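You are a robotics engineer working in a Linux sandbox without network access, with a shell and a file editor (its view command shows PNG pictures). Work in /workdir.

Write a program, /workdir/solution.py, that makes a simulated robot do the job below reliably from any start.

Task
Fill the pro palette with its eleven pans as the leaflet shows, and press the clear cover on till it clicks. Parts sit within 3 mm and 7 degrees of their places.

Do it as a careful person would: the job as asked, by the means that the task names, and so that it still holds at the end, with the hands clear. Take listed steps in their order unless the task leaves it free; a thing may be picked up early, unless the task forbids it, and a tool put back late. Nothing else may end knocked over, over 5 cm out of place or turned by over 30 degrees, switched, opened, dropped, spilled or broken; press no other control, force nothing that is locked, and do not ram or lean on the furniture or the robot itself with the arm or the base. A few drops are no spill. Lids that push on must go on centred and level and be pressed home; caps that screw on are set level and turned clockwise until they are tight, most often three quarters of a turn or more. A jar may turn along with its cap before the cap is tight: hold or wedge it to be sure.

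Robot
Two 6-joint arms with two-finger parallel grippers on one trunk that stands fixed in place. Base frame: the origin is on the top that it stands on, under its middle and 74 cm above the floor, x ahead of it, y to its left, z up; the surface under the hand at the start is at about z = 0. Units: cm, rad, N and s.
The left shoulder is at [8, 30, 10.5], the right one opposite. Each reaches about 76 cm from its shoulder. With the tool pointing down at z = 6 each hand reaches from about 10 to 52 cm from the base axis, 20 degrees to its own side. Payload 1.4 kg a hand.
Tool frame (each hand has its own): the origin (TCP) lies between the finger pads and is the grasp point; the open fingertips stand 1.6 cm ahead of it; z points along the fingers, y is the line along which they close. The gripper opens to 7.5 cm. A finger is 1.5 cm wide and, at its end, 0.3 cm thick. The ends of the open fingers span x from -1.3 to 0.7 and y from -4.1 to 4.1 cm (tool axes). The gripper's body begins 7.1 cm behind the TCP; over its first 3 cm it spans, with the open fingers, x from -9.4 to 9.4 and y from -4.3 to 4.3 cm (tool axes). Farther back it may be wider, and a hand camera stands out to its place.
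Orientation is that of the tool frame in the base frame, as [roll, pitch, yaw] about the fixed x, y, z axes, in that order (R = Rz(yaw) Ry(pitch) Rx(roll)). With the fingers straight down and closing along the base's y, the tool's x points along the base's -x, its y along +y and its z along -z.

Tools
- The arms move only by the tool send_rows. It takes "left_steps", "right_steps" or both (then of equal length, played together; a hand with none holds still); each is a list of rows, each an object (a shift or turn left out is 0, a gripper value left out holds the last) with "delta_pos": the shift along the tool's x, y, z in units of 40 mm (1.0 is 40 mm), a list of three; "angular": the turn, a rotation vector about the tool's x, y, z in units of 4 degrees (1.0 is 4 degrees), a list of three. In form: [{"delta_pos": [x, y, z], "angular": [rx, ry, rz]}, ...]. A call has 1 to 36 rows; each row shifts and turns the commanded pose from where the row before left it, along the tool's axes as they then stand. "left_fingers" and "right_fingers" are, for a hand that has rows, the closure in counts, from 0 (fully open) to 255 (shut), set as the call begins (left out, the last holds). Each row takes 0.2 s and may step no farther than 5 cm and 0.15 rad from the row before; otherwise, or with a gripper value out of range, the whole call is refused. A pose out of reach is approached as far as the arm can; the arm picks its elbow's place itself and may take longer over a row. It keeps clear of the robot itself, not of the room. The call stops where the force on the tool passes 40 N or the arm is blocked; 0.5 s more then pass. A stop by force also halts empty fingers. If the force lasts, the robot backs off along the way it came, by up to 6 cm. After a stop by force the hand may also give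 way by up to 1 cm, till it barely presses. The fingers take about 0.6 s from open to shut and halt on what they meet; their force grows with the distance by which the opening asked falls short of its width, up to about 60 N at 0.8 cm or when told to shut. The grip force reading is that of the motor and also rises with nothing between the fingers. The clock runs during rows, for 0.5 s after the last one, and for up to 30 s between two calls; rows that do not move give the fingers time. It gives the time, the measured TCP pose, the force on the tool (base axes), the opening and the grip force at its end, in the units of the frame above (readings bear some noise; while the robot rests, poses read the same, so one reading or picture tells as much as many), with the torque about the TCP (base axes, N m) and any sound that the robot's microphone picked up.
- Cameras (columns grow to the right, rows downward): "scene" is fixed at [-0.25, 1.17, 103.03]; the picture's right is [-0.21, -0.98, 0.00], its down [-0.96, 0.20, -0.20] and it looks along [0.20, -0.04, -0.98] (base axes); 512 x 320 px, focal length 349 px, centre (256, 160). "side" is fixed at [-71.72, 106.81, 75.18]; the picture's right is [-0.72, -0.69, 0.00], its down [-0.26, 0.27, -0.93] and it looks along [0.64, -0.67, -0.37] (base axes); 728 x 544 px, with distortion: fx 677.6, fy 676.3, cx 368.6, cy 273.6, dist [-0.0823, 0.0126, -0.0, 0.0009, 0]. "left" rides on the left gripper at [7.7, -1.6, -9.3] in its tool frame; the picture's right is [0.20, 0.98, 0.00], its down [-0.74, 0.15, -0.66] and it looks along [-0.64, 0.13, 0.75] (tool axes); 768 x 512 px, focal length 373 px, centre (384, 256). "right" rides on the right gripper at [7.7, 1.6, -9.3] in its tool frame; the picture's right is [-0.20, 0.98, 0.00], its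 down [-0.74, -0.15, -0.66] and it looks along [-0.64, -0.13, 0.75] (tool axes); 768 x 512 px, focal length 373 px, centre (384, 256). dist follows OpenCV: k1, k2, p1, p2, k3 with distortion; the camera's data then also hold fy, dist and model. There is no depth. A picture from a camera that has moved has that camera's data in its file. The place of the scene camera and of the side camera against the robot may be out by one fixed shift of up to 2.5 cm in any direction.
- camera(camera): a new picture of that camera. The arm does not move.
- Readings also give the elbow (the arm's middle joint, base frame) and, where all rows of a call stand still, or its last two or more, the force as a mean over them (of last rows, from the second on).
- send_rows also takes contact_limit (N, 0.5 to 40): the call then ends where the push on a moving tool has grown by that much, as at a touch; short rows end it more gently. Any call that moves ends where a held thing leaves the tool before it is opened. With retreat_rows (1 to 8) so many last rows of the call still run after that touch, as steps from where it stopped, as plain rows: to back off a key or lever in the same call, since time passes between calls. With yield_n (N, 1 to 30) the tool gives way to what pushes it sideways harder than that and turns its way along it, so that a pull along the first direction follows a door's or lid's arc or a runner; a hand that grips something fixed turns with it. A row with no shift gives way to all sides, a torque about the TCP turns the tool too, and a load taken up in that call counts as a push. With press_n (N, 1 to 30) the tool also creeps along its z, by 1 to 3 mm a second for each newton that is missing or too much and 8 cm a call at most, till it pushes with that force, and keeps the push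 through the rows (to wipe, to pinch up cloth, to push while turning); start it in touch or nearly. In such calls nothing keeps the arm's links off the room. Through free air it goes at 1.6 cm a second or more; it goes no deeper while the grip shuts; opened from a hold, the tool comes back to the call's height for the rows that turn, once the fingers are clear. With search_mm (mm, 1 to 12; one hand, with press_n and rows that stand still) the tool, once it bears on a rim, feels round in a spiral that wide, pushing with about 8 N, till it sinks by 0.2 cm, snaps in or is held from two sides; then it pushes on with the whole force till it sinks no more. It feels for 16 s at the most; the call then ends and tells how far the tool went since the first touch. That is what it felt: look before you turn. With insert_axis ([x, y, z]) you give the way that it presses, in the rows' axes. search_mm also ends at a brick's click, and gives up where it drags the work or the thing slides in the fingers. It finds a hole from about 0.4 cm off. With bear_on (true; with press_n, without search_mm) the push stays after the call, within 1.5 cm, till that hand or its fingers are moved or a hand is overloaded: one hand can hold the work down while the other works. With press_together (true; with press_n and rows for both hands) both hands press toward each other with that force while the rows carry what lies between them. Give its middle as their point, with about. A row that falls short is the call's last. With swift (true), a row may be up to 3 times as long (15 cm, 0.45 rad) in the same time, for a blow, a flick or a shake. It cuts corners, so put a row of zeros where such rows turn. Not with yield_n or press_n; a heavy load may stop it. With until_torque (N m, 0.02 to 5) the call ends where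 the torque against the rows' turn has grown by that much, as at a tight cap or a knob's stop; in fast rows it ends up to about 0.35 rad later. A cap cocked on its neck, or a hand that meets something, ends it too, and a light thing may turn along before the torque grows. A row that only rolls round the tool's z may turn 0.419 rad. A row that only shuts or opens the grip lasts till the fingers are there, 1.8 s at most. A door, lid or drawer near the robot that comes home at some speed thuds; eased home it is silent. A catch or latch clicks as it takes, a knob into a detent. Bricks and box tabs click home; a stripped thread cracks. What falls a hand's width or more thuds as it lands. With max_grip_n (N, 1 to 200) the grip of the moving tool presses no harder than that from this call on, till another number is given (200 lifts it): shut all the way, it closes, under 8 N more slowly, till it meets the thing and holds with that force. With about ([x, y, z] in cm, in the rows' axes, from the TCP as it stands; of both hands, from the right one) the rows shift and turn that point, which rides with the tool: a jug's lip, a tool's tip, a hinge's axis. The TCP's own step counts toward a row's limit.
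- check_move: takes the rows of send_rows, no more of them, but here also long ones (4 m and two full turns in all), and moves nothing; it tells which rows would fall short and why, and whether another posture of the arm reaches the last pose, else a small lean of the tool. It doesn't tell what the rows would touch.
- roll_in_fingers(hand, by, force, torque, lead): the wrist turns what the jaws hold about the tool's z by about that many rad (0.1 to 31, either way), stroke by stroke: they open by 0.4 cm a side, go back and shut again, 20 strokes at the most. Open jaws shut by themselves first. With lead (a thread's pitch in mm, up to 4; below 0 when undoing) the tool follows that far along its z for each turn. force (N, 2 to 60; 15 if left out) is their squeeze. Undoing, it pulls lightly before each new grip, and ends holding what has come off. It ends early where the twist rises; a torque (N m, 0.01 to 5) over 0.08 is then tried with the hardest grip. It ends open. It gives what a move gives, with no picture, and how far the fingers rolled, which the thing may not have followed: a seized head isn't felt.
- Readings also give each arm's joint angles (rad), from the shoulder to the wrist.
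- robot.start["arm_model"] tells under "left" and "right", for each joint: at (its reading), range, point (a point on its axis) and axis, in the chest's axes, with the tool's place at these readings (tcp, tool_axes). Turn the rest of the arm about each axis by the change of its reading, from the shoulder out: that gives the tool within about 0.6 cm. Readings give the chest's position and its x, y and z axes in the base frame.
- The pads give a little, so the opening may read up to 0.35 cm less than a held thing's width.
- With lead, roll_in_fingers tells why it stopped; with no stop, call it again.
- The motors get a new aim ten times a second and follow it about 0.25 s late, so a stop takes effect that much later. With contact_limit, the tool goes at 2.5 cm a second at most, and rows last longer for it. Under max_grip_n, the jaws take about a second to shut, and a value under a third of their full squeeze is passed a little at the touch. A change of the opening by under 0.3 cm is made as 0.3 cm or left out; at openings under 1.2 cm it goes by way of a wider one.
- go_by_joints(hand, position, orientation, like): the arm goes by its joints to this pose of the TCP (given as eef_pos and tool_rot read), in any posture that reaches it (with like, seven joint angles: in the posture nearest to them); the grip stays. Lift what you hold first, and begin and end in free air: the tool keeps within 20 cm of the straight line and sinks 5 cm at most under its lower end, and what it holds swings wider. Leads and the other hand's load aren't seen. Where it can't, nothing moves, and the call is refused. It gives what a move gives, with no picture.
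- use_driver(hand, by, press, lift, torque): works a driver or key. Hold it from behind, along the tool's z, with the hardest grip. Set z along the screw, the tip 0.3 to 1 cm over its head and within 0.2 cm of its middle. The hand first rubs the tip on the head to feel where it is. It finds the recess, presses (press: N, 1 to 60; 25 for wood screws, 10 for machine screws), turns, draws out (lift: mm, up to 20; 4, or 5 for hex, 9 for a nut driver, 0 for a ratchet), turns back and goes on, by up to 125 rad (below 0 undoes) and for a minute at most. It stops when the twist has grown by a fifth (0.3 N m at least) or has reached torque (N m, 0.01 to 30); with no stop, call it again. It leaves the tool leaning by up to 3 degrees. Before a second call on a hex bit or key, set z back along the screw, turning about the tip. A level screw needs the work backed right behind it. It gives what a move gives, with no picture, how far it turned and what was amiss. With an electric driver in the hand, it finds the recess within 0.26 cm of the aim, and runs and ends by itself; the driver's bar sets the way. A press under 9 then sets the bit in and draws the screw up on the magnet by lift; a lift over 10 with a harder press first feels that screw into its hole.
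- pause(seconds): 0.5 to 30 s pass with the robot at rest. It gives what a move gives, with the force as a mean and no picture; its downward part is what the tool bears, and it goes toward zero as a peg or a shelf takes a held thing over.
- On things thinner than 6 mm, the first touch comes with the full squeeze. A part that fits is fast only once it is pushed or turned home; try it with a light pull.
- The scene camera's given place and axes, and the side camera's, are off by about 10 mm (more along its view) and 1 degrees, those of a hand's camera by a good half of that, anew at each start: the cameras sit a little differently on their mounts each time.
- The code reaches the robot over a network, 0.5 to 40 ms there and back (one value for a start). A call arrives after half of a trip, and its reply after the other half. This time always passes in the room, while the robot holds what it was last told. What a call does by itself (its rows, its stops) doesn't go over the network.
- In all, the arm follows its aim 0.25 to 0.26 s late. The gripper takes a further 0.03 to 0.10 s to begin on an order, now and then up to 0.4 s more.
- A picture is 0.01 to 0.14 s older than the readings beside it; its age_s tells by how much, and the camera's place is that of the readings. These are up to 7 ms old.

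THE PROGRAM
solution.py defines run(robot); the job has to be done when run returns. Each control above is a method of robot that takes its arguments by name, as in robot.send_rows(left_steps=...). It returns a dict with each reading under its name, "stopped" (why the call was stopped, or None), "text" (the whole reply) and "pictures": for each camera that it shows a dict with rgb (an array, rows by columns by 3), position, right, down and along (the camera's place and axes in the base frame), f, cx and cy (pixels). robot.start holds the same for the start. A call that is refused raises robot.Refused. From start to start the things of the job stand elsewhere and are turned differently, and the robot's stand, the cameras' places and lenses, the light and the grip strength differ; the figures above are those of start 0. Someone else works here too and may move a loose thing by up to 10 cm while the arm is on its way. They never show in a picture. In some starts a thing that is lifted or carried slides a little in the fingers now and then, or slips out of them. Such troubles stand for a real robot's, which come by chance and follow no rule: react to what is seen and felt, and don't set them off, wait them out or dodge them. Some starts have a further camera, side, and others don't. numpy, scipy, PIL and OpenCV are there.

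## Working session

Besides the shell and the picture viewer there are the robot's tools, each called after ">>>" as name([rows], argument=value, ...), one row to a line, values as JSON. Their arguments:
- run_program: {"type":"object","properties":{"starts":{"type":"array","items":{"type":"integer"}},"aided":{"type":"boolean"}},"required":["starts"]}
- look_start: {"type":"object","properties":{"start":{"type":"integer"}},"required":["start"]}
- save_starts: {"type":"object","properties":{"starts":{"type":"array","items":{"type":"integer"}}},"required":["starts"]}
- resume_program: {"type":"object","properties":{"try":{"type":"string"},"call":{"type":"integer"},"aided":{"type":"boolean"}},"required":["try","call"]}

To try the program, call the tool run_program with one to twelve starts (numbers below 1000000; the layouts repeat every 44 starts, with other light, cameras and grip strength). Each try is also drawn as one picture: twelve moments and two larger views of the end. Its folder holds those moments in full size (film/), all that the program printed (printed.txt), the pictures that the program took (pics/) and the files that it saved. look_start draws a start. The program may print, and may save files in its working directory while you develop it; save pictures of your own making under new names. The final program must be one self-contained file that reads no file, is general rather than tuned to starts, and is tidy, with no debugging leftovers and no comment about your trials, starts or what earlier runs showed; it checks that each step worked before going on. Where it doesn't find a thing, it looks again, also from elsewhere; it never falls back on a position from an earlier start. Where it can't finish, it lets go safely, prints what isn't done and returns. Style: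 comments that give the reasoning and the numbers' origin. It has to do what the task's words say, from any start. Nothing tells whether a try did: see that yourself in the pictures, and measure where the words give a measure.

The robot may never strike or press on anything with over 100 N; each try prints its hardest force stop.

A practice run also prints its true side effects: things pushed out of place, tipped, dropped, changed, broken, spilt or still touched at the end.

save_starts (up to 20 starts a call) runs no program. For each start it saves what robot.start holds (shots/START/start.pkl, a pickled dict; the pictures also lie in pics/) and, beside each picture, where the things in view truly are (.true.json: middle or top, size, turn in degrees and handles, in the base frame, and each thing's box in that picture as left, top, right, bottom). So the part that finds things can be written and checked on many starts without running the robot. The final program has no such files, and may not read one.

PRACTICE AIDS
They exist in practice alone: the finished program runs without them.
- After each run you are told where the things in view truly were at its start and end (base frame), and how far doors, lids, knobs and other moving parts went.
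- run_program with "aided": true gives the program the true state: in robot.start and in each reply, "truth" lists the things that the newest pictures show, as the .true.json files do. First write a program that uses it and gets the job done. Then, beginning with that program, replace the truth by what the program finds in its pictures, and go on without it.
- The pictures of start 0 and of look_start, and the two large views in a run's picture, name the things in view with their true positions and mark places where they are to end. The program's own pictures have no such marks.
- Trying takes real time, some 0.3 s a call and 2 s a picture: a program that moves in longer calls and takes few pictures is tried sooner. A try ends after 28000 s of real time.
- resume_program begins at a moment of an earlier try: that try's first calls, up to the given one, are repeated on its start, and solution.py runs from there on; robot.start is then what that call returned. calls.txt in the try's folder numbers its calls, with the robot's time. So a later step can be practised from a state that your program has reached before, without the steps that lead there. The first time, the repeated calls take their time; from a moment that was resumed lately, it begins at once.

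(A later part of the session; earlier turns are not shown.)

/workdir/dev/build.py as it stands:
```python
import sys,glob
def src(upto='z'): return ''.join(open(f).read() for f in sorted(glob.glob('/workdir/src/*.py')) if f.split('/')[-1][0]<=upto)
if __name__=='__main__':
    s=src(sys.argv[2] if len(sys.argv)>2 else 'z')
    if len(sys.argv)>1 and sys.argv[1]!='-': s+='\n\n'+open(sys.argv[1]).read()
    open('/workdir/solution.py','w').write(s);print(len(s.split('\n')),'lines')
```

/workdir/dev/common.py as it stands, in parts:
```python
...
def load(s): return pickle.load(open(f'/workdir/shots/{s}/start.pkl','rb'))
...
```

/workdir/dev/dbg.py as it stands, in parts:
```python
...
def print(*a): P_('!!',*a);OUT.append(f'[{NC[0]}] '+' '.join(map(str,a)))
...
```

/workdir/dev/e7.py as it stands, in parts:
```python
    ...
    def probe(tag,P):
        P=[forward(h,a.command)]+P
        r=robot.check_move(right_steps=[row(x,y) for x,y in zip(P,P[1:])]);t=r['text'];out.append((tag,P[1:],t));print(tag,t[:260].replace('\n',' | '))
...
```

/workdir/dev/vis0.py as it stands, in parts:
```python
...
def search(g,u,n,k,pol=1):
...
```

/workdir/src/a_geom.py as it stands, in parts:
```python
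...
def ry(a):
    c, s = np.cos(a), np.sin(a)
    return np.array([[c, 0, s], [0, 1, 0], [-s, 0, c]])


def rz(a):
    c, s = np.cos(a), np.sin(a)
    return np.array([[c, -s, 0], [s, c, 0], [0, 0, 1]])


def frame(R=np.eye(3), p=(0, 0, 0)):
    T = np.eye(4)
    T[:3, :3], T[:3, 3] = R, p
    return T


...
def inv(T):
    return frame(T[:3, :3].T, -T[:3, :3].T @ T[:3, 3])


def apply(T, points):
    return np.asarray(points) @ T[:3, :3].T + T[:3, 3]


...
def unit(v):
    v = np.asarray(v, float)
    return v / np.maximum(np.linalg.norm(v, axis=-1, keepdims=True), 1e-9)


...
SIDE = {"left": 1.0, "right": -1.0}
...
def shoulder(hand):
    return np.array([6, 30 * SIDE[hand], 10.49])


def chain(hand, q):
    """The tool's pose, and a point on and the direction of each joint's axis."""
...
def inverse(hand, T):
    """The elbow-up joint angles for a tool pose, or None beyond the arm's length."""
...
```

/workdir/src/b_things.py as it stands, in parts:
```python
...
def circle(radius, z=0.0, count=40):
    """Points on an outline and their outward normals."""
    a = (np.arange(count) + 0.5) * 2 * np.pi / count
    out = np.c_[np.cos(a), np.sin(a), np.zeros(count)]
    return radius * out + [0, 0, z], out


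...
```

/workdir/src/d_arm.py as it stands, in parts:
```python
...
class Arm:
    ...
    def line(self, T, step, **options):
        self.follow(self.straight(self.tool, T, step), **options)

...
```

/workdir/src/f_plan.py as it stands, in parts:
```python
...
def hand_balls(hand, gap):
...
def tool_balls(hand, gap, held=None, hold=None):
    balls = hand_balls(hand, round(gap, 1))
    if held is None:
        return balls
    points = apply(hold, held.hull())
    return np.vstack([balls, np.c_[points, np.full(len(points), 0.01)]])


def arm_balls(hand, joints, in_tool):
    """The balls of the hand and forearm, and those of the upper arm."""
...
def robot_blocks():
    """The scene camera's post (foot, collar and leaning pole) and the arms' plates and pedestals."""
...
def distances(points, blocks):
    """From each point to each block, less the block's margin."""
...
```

```bash
cd /workdir/dev; cat > t18.py <<'E'
from build import src
import pickle,re,collections
exec(src('f'));np.set_printoptions(precision=2,suppress=True,linewidth=170)
def rays():
    f=open('/workdir/runs/020_start0/probe.pkl','rb');R=[]
    while True:
        try: h,gap,kind,nv,P,t=pickle.load(f)
        except EOFError: break
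        m=re.search(r'\(row (\d+): ([^;]*); short by ([\d.]+) cm and ([\d.]+) rad',t)
        R.append(dict(h=h,gap=gap,kind=kind,nv=nv,P=P,t=t,row=int(m[1])-1 if m else None,why=m[2] if m else t[:30],short=(float(m[3]),float(m[4])) if m else None))
    return R
if __name__=='__main__':
    R=rays()
    print(collections.Counter((r['kind'],r['why'][:40],r['row'] is not None and r['row']>r['nv']) for r in R))
    print(collections.Counter(r['short'] for r in R if r['row'] and r['row']>r['nv'] and 'body' in r['why']).most_common(20))
    for r in R[:6]: print(r['t'][:400])
E
python t18.py
```

```text
Counter({('base', "the arm would meet the robot's body", True): 570, ('post', "the arm would meet the robot's body", True): 502, ('post', "the arm would meet the robot's body", False): 210, ('base', "the arm would meet the robot's body", False): 145, ('base', 'joint 4 at its end (1 is at the shoulder', True): 53, ('post', 'the arm would meet the other arm', False): 11, ('base', 'joint 6 at its end (1 is at the shoulder', True): 4, ('post', 'every row is in reach', False): 2, ('post', 'joint 6 at its end (1 is at the shoulder', True): 1, ('post', 'joint 4 at its end (1 is at the shoulder', True): 1, ('post', 'joint 4, 6 at its end (1 is at the shoul', True): 1})
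[((0.4, 0.0), 221), ((0.7, 0.0), 214), ((0.5, 0.0), 214), ((0.6, 0.0), 203), ((0.8, 0.0), 109), ((0.3, 0.0), 109), ((0.9, 0.0), 1), ((0.6, 0.017), 1)]
right hand would fall short: row 2, 3, 4, 5, 6, 7, 8, 19, 20, 21, 22, 23, 24, 25, 26, 27, 28, 29, 30, 31, 32, 33 (row 2: the arm would meet the robot's body; short by 2.3 cm and 0.052 rad; no clear posture reaches the last pose from here)
right hand would fall short: row 2, 3, 4, 5, 6, 7, 8, 9, 10, 11, 12, 13, 14, 15, 16, 17, 18, 19, 20, 21, 22, 23, 24, 25, 26, 27, 28, 29, 30, 31, 32, 33 (row 2: the arm would meet the robot's body; short by 4.1 cm and 0.209 rad; no clear posture reaches the last pose from here)
right hand would fall short: row 27, 28, 29, 30, 31, 32, 33 (row 27: the arm would meet the robot's body; short by 0.7 cm and 0.0 rad; no clear posture reaches the last pose from here)
right hand would fall short: row 1, 2, 26, 27, 28, 29, 30, 31, 32, 33 (row 1: the arm would meet the robot's body; short by 2.6 cm and 0.192 rad; no clear posture reaches the last pose from here)
right hand would fall short: row 2, 3, 4, 5, 6, 7, 25, 26, 27, 28, 29, 30, 31, 32, 33 (row 2: the arm would meet the robot's body; short by 6.4 cm and 0.0 rad; no clear posture reaches the last pose from here)
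right hand would fall short: row 2, 3, 4, 5, 6, 7, 8, 9, 10, 11, 12, 13, 14, 15, 16, 17, 18, 19, 20, 21, 22, 23, 24, 25, 26, 27, 28, 29, 30, 31, 32, 33, 34 (row 2: the arm would meet the robot's body; short by 4.0 cm and 0.227 rad; no clear posture reaches the last pose from here)
```

```bash
cd /workdir/dev; cat > t19.py <<'E'
from t18 import *
def boundary():
    B=[]
    for r in rays():
        if r['row'] and r['row']>r['nv'] and 'body' in r['why']:
            P=r['P'];i=r['row'];d=unit(P[i][:3,3]-P[i-1][:3,3]);T=P[i].copy();T[:3,3]-=d*r['short'][0]
            q=inverse(r['h'],T)
            if q is not None: B.append(dict(h=r['h'],gap=r['gap'],kind=r['kind'],T=T,q=q,d=d,free=P[r['nv']:i]))
    return B
if __name__=='__main__':
    B=boundary();S=collections.defaultdict(list)
    for b in B:
        it=tool_balls(b['h'],b['gap']);balls,upper=arm_balls(b['h'],b['q'],it)
        D=distances(balls[:,:3],robot_blocks())-balls[:,3:];i,k=np.unravel_index(D.argmin(),D.shape)
        U=(np.linalg.norm(balls[:len(it),None,:3]-upper[:,:3],axis=2)-balls[:len(it),3:]-upper[:,3])-1
        name=lambda i:'finger' if i<42 else 'body' if i<51 else 'motor' if i<54 else 'cam' if i<57 else 'wrist' if i<61 else 'fore'
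        key=(name(i),['foot','collar','pole','ped','plate','ped','plate'][k]) if D.min()<U.min() else (name(np.unravel_index(U.argmin(),U.shape)[0]),'upper')
        S[key].append(min(D.min(),U.min()))
    for k,v in sorted(S.items()): print(k,len(v),np.percentile(v,[0,10,50,90,100]))
E
python t19.py
```

```text
('body', 'collar') 106 [-2.9  -1.8  -0.97 -0.34  3.63]
('body', 'foot') 3 [-0.9  -0.84 -0.58 -0.58 -0.58]
('body', 'pole') 55 [-1.98 -1.68 -0.7  -0.18  0.14]
('body', 'upper') 173 [-1.24 -0.31  0.31  1.89  3.47]
('cam', 'collar') 17 [-2.78 -2.49 -1.35 -0.62 -0.47]
('cam', 'ped') 13 [-1.15 -0.53 -0.3   1.91  2.52]
('cam', 'plate') 3 [2.74 2.84 3.25 3.44 3.49]
('cam', 'pole') 67 [-2.27 -2.   -1.53 -0.9  -0.14]
('cam', 'upper') 192 [-2.02 -1.7  -0.39  0.46  3.2 ]
('finger', 'collar') 119 [-1.86 -1.53 -1.25 -0.44  0.75]
('finger', 'foot') 34 [-0.76 -0.25 -0.05  0.12  0.25]
('finger', 'ped') 2 [0.31 0.32 0.35 0.38 0.38]
('finger', 'plate') 25 [0.26 0.7  2.26 3.34 3.58]
('finger', 'pole') 10 [-1.01 -0.97 -0.77 -0.42 -0.13]
('finger', 'upper') 160 [-0.09  0.11  0.44  0.94  3.49]
('fore', 'pole') 1 [-0.89 -0.89 -0.89 -0.89 -0.89]
('wrist', 'collar') 1 [0.87 0.87 0.87 0.87 0.87]
('wrist', 'pole') 91 [-2.59 -2.17 -1.73 -0.98 -0.03]
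```

```bash
cd /workdir/dev; python -c "import matplotlib" ; cat > t20.py <<'E'
from t19 import *
B=boundary();ims=[]
for kind in ('post','base'):
    im=np.full((760,760,3),255,np.uint8);S=16
    for k in range(-20,21,5): cv2.line(im,(380+k*S,0),(380+k*S,760),(220,220,220));cv2.line(im,(0,380+k*S),(760,380+k*S),(220,220,220))
    for b in B:
        if b['kind']==kind and abs(b['T'][2,2]+1)<1e-4:
            p=apply(inv(b['T']),[0,0,0] if kind=='post' else shoulder(b['h']));p[1]*=-SIDE[b['h']];z=b['T'][2,3]
            c=cv2.applyColorMap(np.uint8([[z/14*255]]),cv2.COLORMAP_JET)[0,0].tolist()
            cv2.circle(im,(int(380+p[0]*S),int(380-p[1]*S)),4,c,-1 if b['gap']==4.2 else 1) if b['gap']>0 else cv2.drawMarker(im,(int(380+p[0]*S),int(380-p[1]*S)),c,0,8)
    for x,y,z,r in hand_balls('right',4.2): cv2.circle(im,(int(380+x*S),int(380-y*S)),int(r*S),(150,150,150))
    ims.append(im)
cv2.imwrite('a.png',np.hstack(ims))
E
python t20.py
```

```text
Traceback (most recent call last):
  File "<string>", line 1, in <module>
    import matplotlib
ModuleNotFoundError: No module named 'matplotlib'
```

View /workdir/dev/a.png

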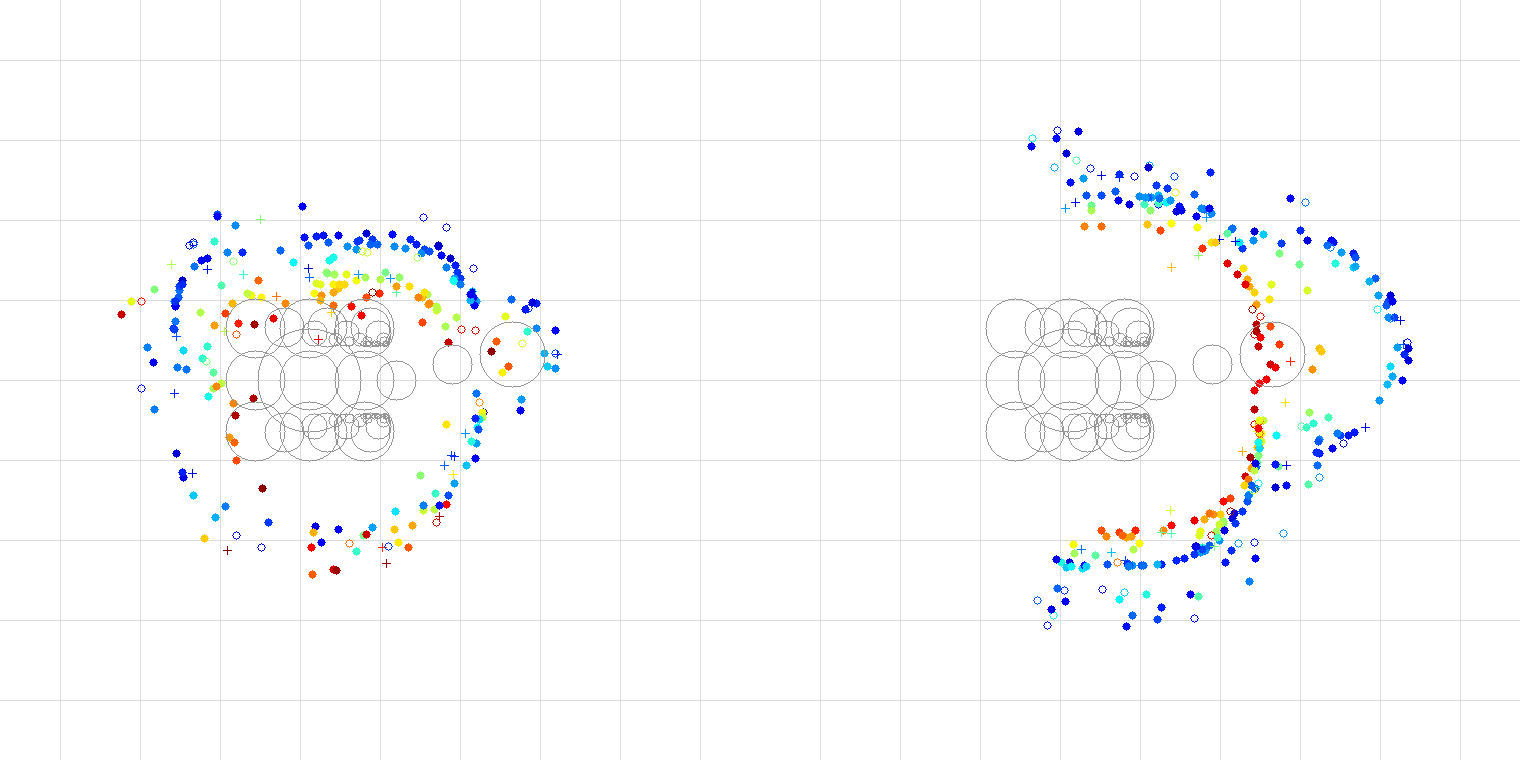

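```bash
cd /workdir/dev; cat > t21.py <<'E'
from t19 import *
from scipy.optimize import least_squares
B=boundary();M=np.diag([1,-1,1,1.])
def frames(h,T):
    if h=='left': T=M@T@M
    q=inverse('right',T);tool,p,ax=chain('right',q);R1=rz(q[0]);R2=R1@ry(q[1])
    return T,frame(R1,p[1]),frame(R2,p[1]),p[4],-ax[4],p[3],p[2]
def pack(L):
    F=[frames(h,T) for h,T,g in L];return [np.array(c) for c in zip(*F)]+[np.array([g for h,T,g in L])]
D=pack([(b['h'],b['T'],b['gap']) for b in B])
P0=dict(bx0=-7.8,bx1=-1,by=3.2,bz=-8,br=1.9,mr=3.3,mx=-4.4,cx=8.3,cy=1.6,cz=-10,cr=2.1,c2x=4.5,c2y=1,c2z=-11,c2r=1.3,c3x=1,c3y=0,c3z=-12,c3r=1.3,
 w1=4,w2=7,wr=3.8,fr=5.6,fh=5.4,fx=0,fy=0,kr=4.8,kh=11,kx=0,pr=3.2,pl=-.32,px=0,py=0,pz=8,dr=5.2,dh=8,dx=0,lx=5,lx0=-1,ly=9.5,lh=.8,lm=1,
 s0x=0,s0y=0,s0z=0,s0r=4.6,sw=2,s1x=-2,s1z=-3,s1r=4,ur=4,ux=0,uw=.5,fm=0.01,fw=1.)
names=list(P0)
def cyl(P,c,r,z0,z1):
    a=np.hypot(P[...,0]-c[0],P[...,1]-c[1])-r;b=np.abs(P[...,2]-(z0+z1)/2)-(z1-z0)/2
    return np.hypot(np.maximum(a,0),np.maximum(b,0))+np.minimum(np.maximum(a,b),0)
def seg(P,a,b):
    a=np.array(a,float);d=np.array(b)-a;t=np.clip((P-a)@d/(d@d+1e-9),0,1);return np.linalg.norm(P-a-t[...,None]*d,axis=-1)
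def model(x,D,detail=False):
    p=types.SimpleNamespace(**dict(zip(names,x)));T,L1,L2,p5,up,p4,p3,gap=D
    f0=hand_balls('right',0.)[:42];f=np.repeat(f0[None],len(T),0);f[:,:,1]+=np.sign(f0[:,1])*gap[:,None]/2*p.fw;f[:,:,3]+=p.fm
    rest=np.array([[x,y,p.bz,p.br] for x in np.linspace(p.bx0,p.bx1,3) for y in (-p.by,0,p.by)]+[[p.mx,0,z,p.mr] for z in (-11,-14,-17)]+[[p.cx,p.cy,p.cz,p.cr],[p.c2x,p.c2y,p.c2z,p.c2r],[p.c3x,p.c3y,p.c3z,p.c3r]])
    it=np.concatenate([f,np.repeat(rest[None],len(T),0)],1)
    W=np.einsum('nij,nkj->nki',T[:,:3,:3],it[...,:3])+T[:,None,:3,3]
    W=np.concatenate([W,np.stack([p5+p.w1*up,p5+p.w2*up,p4],1)],1);r=np.c_[it[...,3],np.tile([p.wr,p.wr,3.6],(len(T),1))]
    loc=lambda L:np.einsum('nji,nkj->nki',L[:,:3,:3],W-L[:,None,:3,3])
    A,U=loc(L1),loc(L2);o=np.abs(W-[6+p.lx0,-30,0])-[p.lx,p.ly,p.lh]
    d=np.stack([cyl(W,(p.fx,p.fy),p.fr,-5,p.fh),cyl(W,(p.kx,p.fy),p.kr,0,p.kh),seg(W,(p.px,p.py,p.pz),np.array([p.px,p.py,p.pz])+45*np.array([np.sin(p.pl),0,np.cos(p.pl)]))-p.pr,
      cyl(W,(6+p.dx,-30),p.dr,-5,p.dh),np.linalg.norm(np.maximum(o,0),axis=-1)-p.lm,
      seg(A,(p.s0x,p.s0y-p.sw,p.s0z),(p.s0x,p.s0y+p.sw,p.s0z))-p.s0r,np.linalg.norm(A-[p.s1x,0,p.s1z],axis=-1)-p.s1r,
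      np.minimum(*[seg(U,(p.ux,s*p.uw,0),(p.ux,s*p.uw,22)) for s in (1,-1)])-p.ur],-1)-r[...,None]
    if detail: return d
    return d.min((1,2))
import types
x0=np.array([P0[k] for k in names],float);sc=np.where(np.array(names)=='pl',20,1)
if __name__=='__main__':
    x=x0.copy();rng=np.random.default_rng(0);best=None
    for rep in range(5):
        r=least_squares(lambda x:np.r_[model(x,D),0.1*sc*(x-x0)],x+(rng.normal(size=len(x))*0.3/sc if rep else 0),loss='soft_l1',f_scale=.2,diff_step=None,max_nfev=25)
        if best is None or r.cost<best.cost: best=r;x=r.x
        e=model(x,D);print(r.cost,np.percentile(e,[0,2,10,50,90,98,100]),flush=True)
    print({k:round(float(v),2) for k,v in zip(names,x)});pickle.dump(x,open('ctl.pkl','wb'))
    d=model(x,D,True);S=collections.defaultdict(list)
    for dd in d:
        i,k=np.unravel_index(dd.argmin(),dd.shape);S[('finger' if i<42 else 'body' if i<51 else 'motor' if i<54 else 'cam' if i<57 else 'wrist',['foot','collar','pole','ped','plate','s0','s1','upper'][k])].append(dd.min())
    for k,v in sorted(S.items()): print(k,len(v),np.percentile(v,[0,10,50,90,100]))
E
time python t21.py
```

```text
25.952469066014554 [-1.16 -0.68 -0.32  0.    0.35  0.75  1.4 ]
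24.796342710335043 [-1.26 -0.65 -0.31  0.    0.35  0.69  1.39]
24.98426006420014 [-1.26 -0.65 -0.31  0.    0.35  0.69  1.39]
24.646102422507735 [-1.19 -0.65 -0.31  0.    0.34  0.7   1.41]
34.17667749805528 [-1.19 -0.65 -0.31  0.    0.34  0.7   1.41]
{'bx0': -9.0, 'bx1': -0.05, 'by': 3.86, 'bz': -6.55, 'br': 0.29, 'mr': 3.38, 'mx': -3.51, 'cx': 8.69, 'cy': 1.93, 'cz': -10.55, 'cr': 0.97, 'c2x': 5.08, 'c2y': 1.12, 'c2z': -10.85, 'c2r': 0.1, 'c3x': 0.05, 'c3y': -0.12, 'c3z': -11.78, 'c3r': 0.52, 'w1': 4.26, 'w2': 6.71, 'wr': 2.77, 'fr': 5.76, 'fh': 5.66, 'fx': -0.02, 'fy': 0.02, 'kr': 3.76, 'kh': 10.23, 'kx': -0.13, 'pr': 2.55, 'pl': -0.34, 'px': 0.25, 'py': -0.0, 'pz': 8.29, 'dr': 5.41, 'dh': 8.0, 'dx': -0.71, 'lx': 1.51, 'lx0': 0.01, 'ly': 8.71, 'lh': 4.27, 'lm': 3.07, 's0x': -0.41, 's0y': 0.17, 's0z': -0.76, 's0r': 5.88, 'sw': 0.0, 's1x': -1.46, 's1z': -2.83, 's1r': 3.67, 'ur': 4.14, 'ux': -0.39, 'uw': 0.94, 'fm': -0.37, 'fw': 1.02}
('body', 'collar') 57 [-0.89 -0.34  0.    0.23  1.4 ]
('body', 'foot') 5 [-0.36 -0.3  -0.03  0.22  0.28]
('body', 'plate') 4 [0.27 0.33 0.47 0.56 0.6 ]
('body', 'pole') 61 [-0.93 -0.59  0.07  0.47  1.41]
('body', 's0') 105 [-1.14 -0.53  0.01  0.21  0.47]
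('cam', 'collar') 6 [-0.41 -0.28  0.02  0.37  0.43]
('cam', 'plate') 6 [-0.01  0.04  0.15  0.71  0.86]
('cam', 'pole') 56 [-0.48 -0.31 -0.08  0.18  0.34]
('cam', 's0') 82 [-0.62 -0.35 -0.    0.67  1.01]
('cam', 'upper') 54 [-0.62 -0.3  -0.01  0.67  1.  ]
('finger', 'collar') 73 [-0.71 -0.23  0.    0.27  1.37]
('finger', 'foot') 140 [-0.56 -0.26 -0.    0.21  0.6 ]
('finger', 'plate') 114 [-1.19 -0.44 -0.02  0.38  0.66]
('finger', 'pole') 22 [-0.17 -0.11  0.07  0.34  0.58]
('finger', 's0') 203 [-0.46 -0.2  -0.    0.24  0.5 ]
('motor', 'pole') 2 [0.06 0.1  0.28 0.46 0.5 ]
('motor', 's0') 2 [-0.55 -0.5  -0.34 -0.18 -0.14]
('wrist', 'pole') 80 [-0.63 -0.3  -0.01  0.39  0.63]
real	4m28.940s
user	4m4.834s
sys	0m29.461s
```

```bash
cd /workdir/dev; cat > t22.py <<'E'
from t21 import *
import t21
P0=dict(bx0=-8.4,bx1=-.6,by=3.3,bz=-7.4,br=1.2,mr=3.5,mx=-3.8,cx=8.6,cy=1.8,cz=-10.4,cr=1.5,c2x=4.8,c2r=.8,
 w1=4.2,w2=6.7,wr=3.2,fr=5.4,fh=5.3,kr=3.4,kh=9.9,pr=2.2,pl=-.34,px=0.25,
 lx0=0,lx=3.5,ly=10,lh=2,ly1=8,lh1=4,ly2=6,lh2=6,lr=1,lm=1.2,
 s0x=-.4,s0z=-.7,s0r=5.5,u1=4,u1r=4.8,ur=4.6,ux=-.3)
names=list(P0);x0=np.array(list(P0.values()),float);sc=np.where(np.array(names)=='pl',20,1)
def box(W,c,half,rad):
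    o=np.abs(W-c)-[half[0]-rad,half[1]-rad,half[2]];l=np.linalg.norm(np.maximum(o[...,:2],0),axis=-1)+np.minimum(o[...,:2].max(-1),0)-rad
    return np.hypot(np.maximum(l,0),np.maximum(o[...,2],0))+np.minimum(np.maximum(l,o[...,2]),0)
def model(x,D,sel=None):
    p=types.SimpleNamespace(**dict(zip(names,x)));T,L1,L2,p5,up,p4,p3,gap=D
    f0=hand_balls('right',0.)[:42];f=np.repeat(f0[None],len(T),0);f[:,:,1]+=np.sign(f0[:,1])*gap[:,None]/2
    rest=np.array([[x,y,p.bz,p.br] for x in np.linspace(p.bx0,p.bx1,4) for y in (-p.by,0,p.by)]+[[p.mx,0,z,p.mr] for z in (-11,-14,-17)]+[[p.cx,p.cy,p.cz,p.cr],[p.c2x,1,-11,p.c2r],[1,0,-12,p.c2r]])
    it=np.concatenate([f,np.repeat(rest[None],len(T),0)],1)
    W=np.einsum('nij,nkj->nki',T[:,:3,:3],it[...,:3])+T[:,None,:3,3]
    W=np.concatenate([W,np.stack([p5+p.w1*up,p5+p.w2*up,p4],1)],1);r=np.c_[it[...,3],np.tile([p.wr,p.wr,3.6],(len(T),1))]
    if sel is not None: W=np.take_along_axis(W,sel[...,None],1);r=np.take_along_axis(r,sel,1)
    loc=lambda L:np.einsum('nji,nkj->nki',L[:,:3,:3],W-L[:,None,:3,3])
    A,U=loc(L1),loc(L2);c=np.array([6+p.lx0,-30,0])
    return np.stack([cyl(W,(0,0),p.fr,-5,p.fh),cyl(W,(0,0),p.kr,0,p.kh),seg(W,(p.px,0,8),np.array([p.px,0,8])+45*np.array([np.sin(p.pl),0,np.cos(p.pl)]))-p.pr,
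      box(W,c,(p.lx,p.ly,p.lh),p.lr)-p.lm,box(W,c,(p.lx,p.ly1,p.lh1),p.lr)-p.lm,box(W,c,(p.lx,p.ly2,p.lh2),p.lr)-p.lm,
      np.linalg.norm(A-[p.s0x,0,p.s0z],axis=-1)-p.s0r,np.linalg.norm(U-[p.ux,0,p.u1],axis=-1)-p.u1r,
      seg(U,(p.ux,0,8),(p.ux,0,22))-p.ur],-1)-r[...,None]
x=x0.copy()
for rep in range(8):
    sel=np.argsort(model(x,D).min(2),1)[:,:5]
    x=least_squares(lambda x:np.r_[model(x,D,sel).min((1,2)),0.25*sc*(x-x0)],x,loss='soft_l1',f_scale=.3,max_nfev=8).x
    e=model(x,D).min((1,2));print(np.percentile(e,[0,2,10,50,90,98,100]),flush=True)
print({k:round(float(v),2) for k,v in zip(names,x)})
S=collections.defaultdict(list)
for dd in model(x,D):
    i,k=np.unravel_index(dd.argmin(),dd.shape);S[('finger' if i<42 else 'body' if i<54 else 'motor' if i<57 else 'cam' if i<60 else 'wrist',['foot','collar','pole','p0','p1','p2','s0','u1','upper'][k])].append(dd.min())
for k,v in sorted(S.items()): print(k,len(v),np.percentile(v,[0,10,50,90,100]))
E
time python t22.py
```

```text
[-2.09 -0.58 -0.29 -0.01  0.26  0.49  1.39]
[-1.39 -0.58 -0.28 -0.    0.27  0.49  1.38]
[-1.33 -0.58 -0.28 -0.    0.27  0.49  1.38]
[-1.33 -0.58 -0.28 -0.    0.27  0.49  1.38]
[-1.33 -0.58 -0.28 -0.    0.27  0.49  1.38]
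[-1.33 -0.58 -0.28 -0.    0.27  0.49  1.38]
[-1.33 -0.58 -0.28 -0.    0.27  0.49  1.38]
[-1.33 -0.58 -0.28 -0.    0.27  0.49  1.38]
{'bx0': -9.06, 'bx1': -0.01, 'by': 3.9, 'bz': -6.48, 'br': 0.51, 'mr': 3.55, 'mx': -3.3, 'cx': 8.66, 'cy': 1.93, 'cz': -10.89, 'cr': 1.28, 'c2x': 4.65, 'c2r': 0.42, 'w1': 4.42, 'w2': 6.81, 'wr': 3.0, 'fr': 5.44, 'fh': 5.31, 'kr': 3.37, 'kh': 9.91, 'pr': 2.27, 'pl': -0.35, 'px': 0.45, 'lx0': 0.04, 'lx': 3.19, 'ly': 10.0, 'lh': 2.0, 'ly1': 10.34, 'lh1': 5.08, 'ly2': 6.0, 'lh2': 6.0, 'lr': 3.37, 'lm': 1.35, 's0x': -0.43, 's0z': -0.9, 's0r': 5.57, 'u1': 3.53, 'u1r': 4.86, 'ur': 3.67, 'ux': -0.01}
('body', 'collar') 56 [-0.77 -0.36  0.    0.34  1.38]
('body', 'foot') 4 [-0.31 -0.25 -0.04  0.12  0.17]
('body', 'p1') 4 [-0.17 -0.14  0.02  0.18  0.2 ]
('body', 'pole') 60 [-0.99 -0.51  0.04  0.44  1.38]
('body', 's0') 94 [-1.14 -0.5   0.01  0.25  0.47]
('body', 'u1') 2 [-0.33 -0.32 -0.27 -0.23 -0.22]
('cam', 'collar') 5 [-0.09  0.03  0.22  0.36  0.43]
('cam', 'p1') 6 [-0.47 -0.36  0.01  0.31  0.38]
('cam', 'pole') 58 [-0.53 -0.24 -0.05  0.13  0.26]
('cam', 's0') 49 [-0.51 -0.24  0.01  0.31  0.79]
('cam', 'u1') 54 [-0.46 -0.23  0.03  0.27  0.44]
('cam', 'upper') 28 [-0.32 -0.23 -0.04  0.18  0.5 ]
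('finger', 'collar') 70 [-0.61 -0.28 -0.03  0.2   1.  ]
('finger', 'foot') 141 [-0.63 -0.23  0.    0.22  0.72]
('finger', 'p0') 1 [-0.41 -0.41 -0.41 -0.41 -0.41]
('finger', 'p1') 116 [-1.33 -0.29  0.02  0.25  0.44]
('finger', 'pole') 26 [-0.28 -0.15 -0.04  0.3   1.27]
('finger', 's0') 215 [-0.48 -0.23 -0.01  0.22  0.55]
('motor', 'pole') 2 [0.01 0.06 0.25 0.44 0.49]
('motor', 's0') 1 [-0.53 -0.53 -0.53 -0.53 -0.53]
('wrist', 'pole') 80 [-0.64 -0.29  0.01  0.36  0.69]
real	0m18.433s
user	0m20.417s
sys	0m0.232s
```

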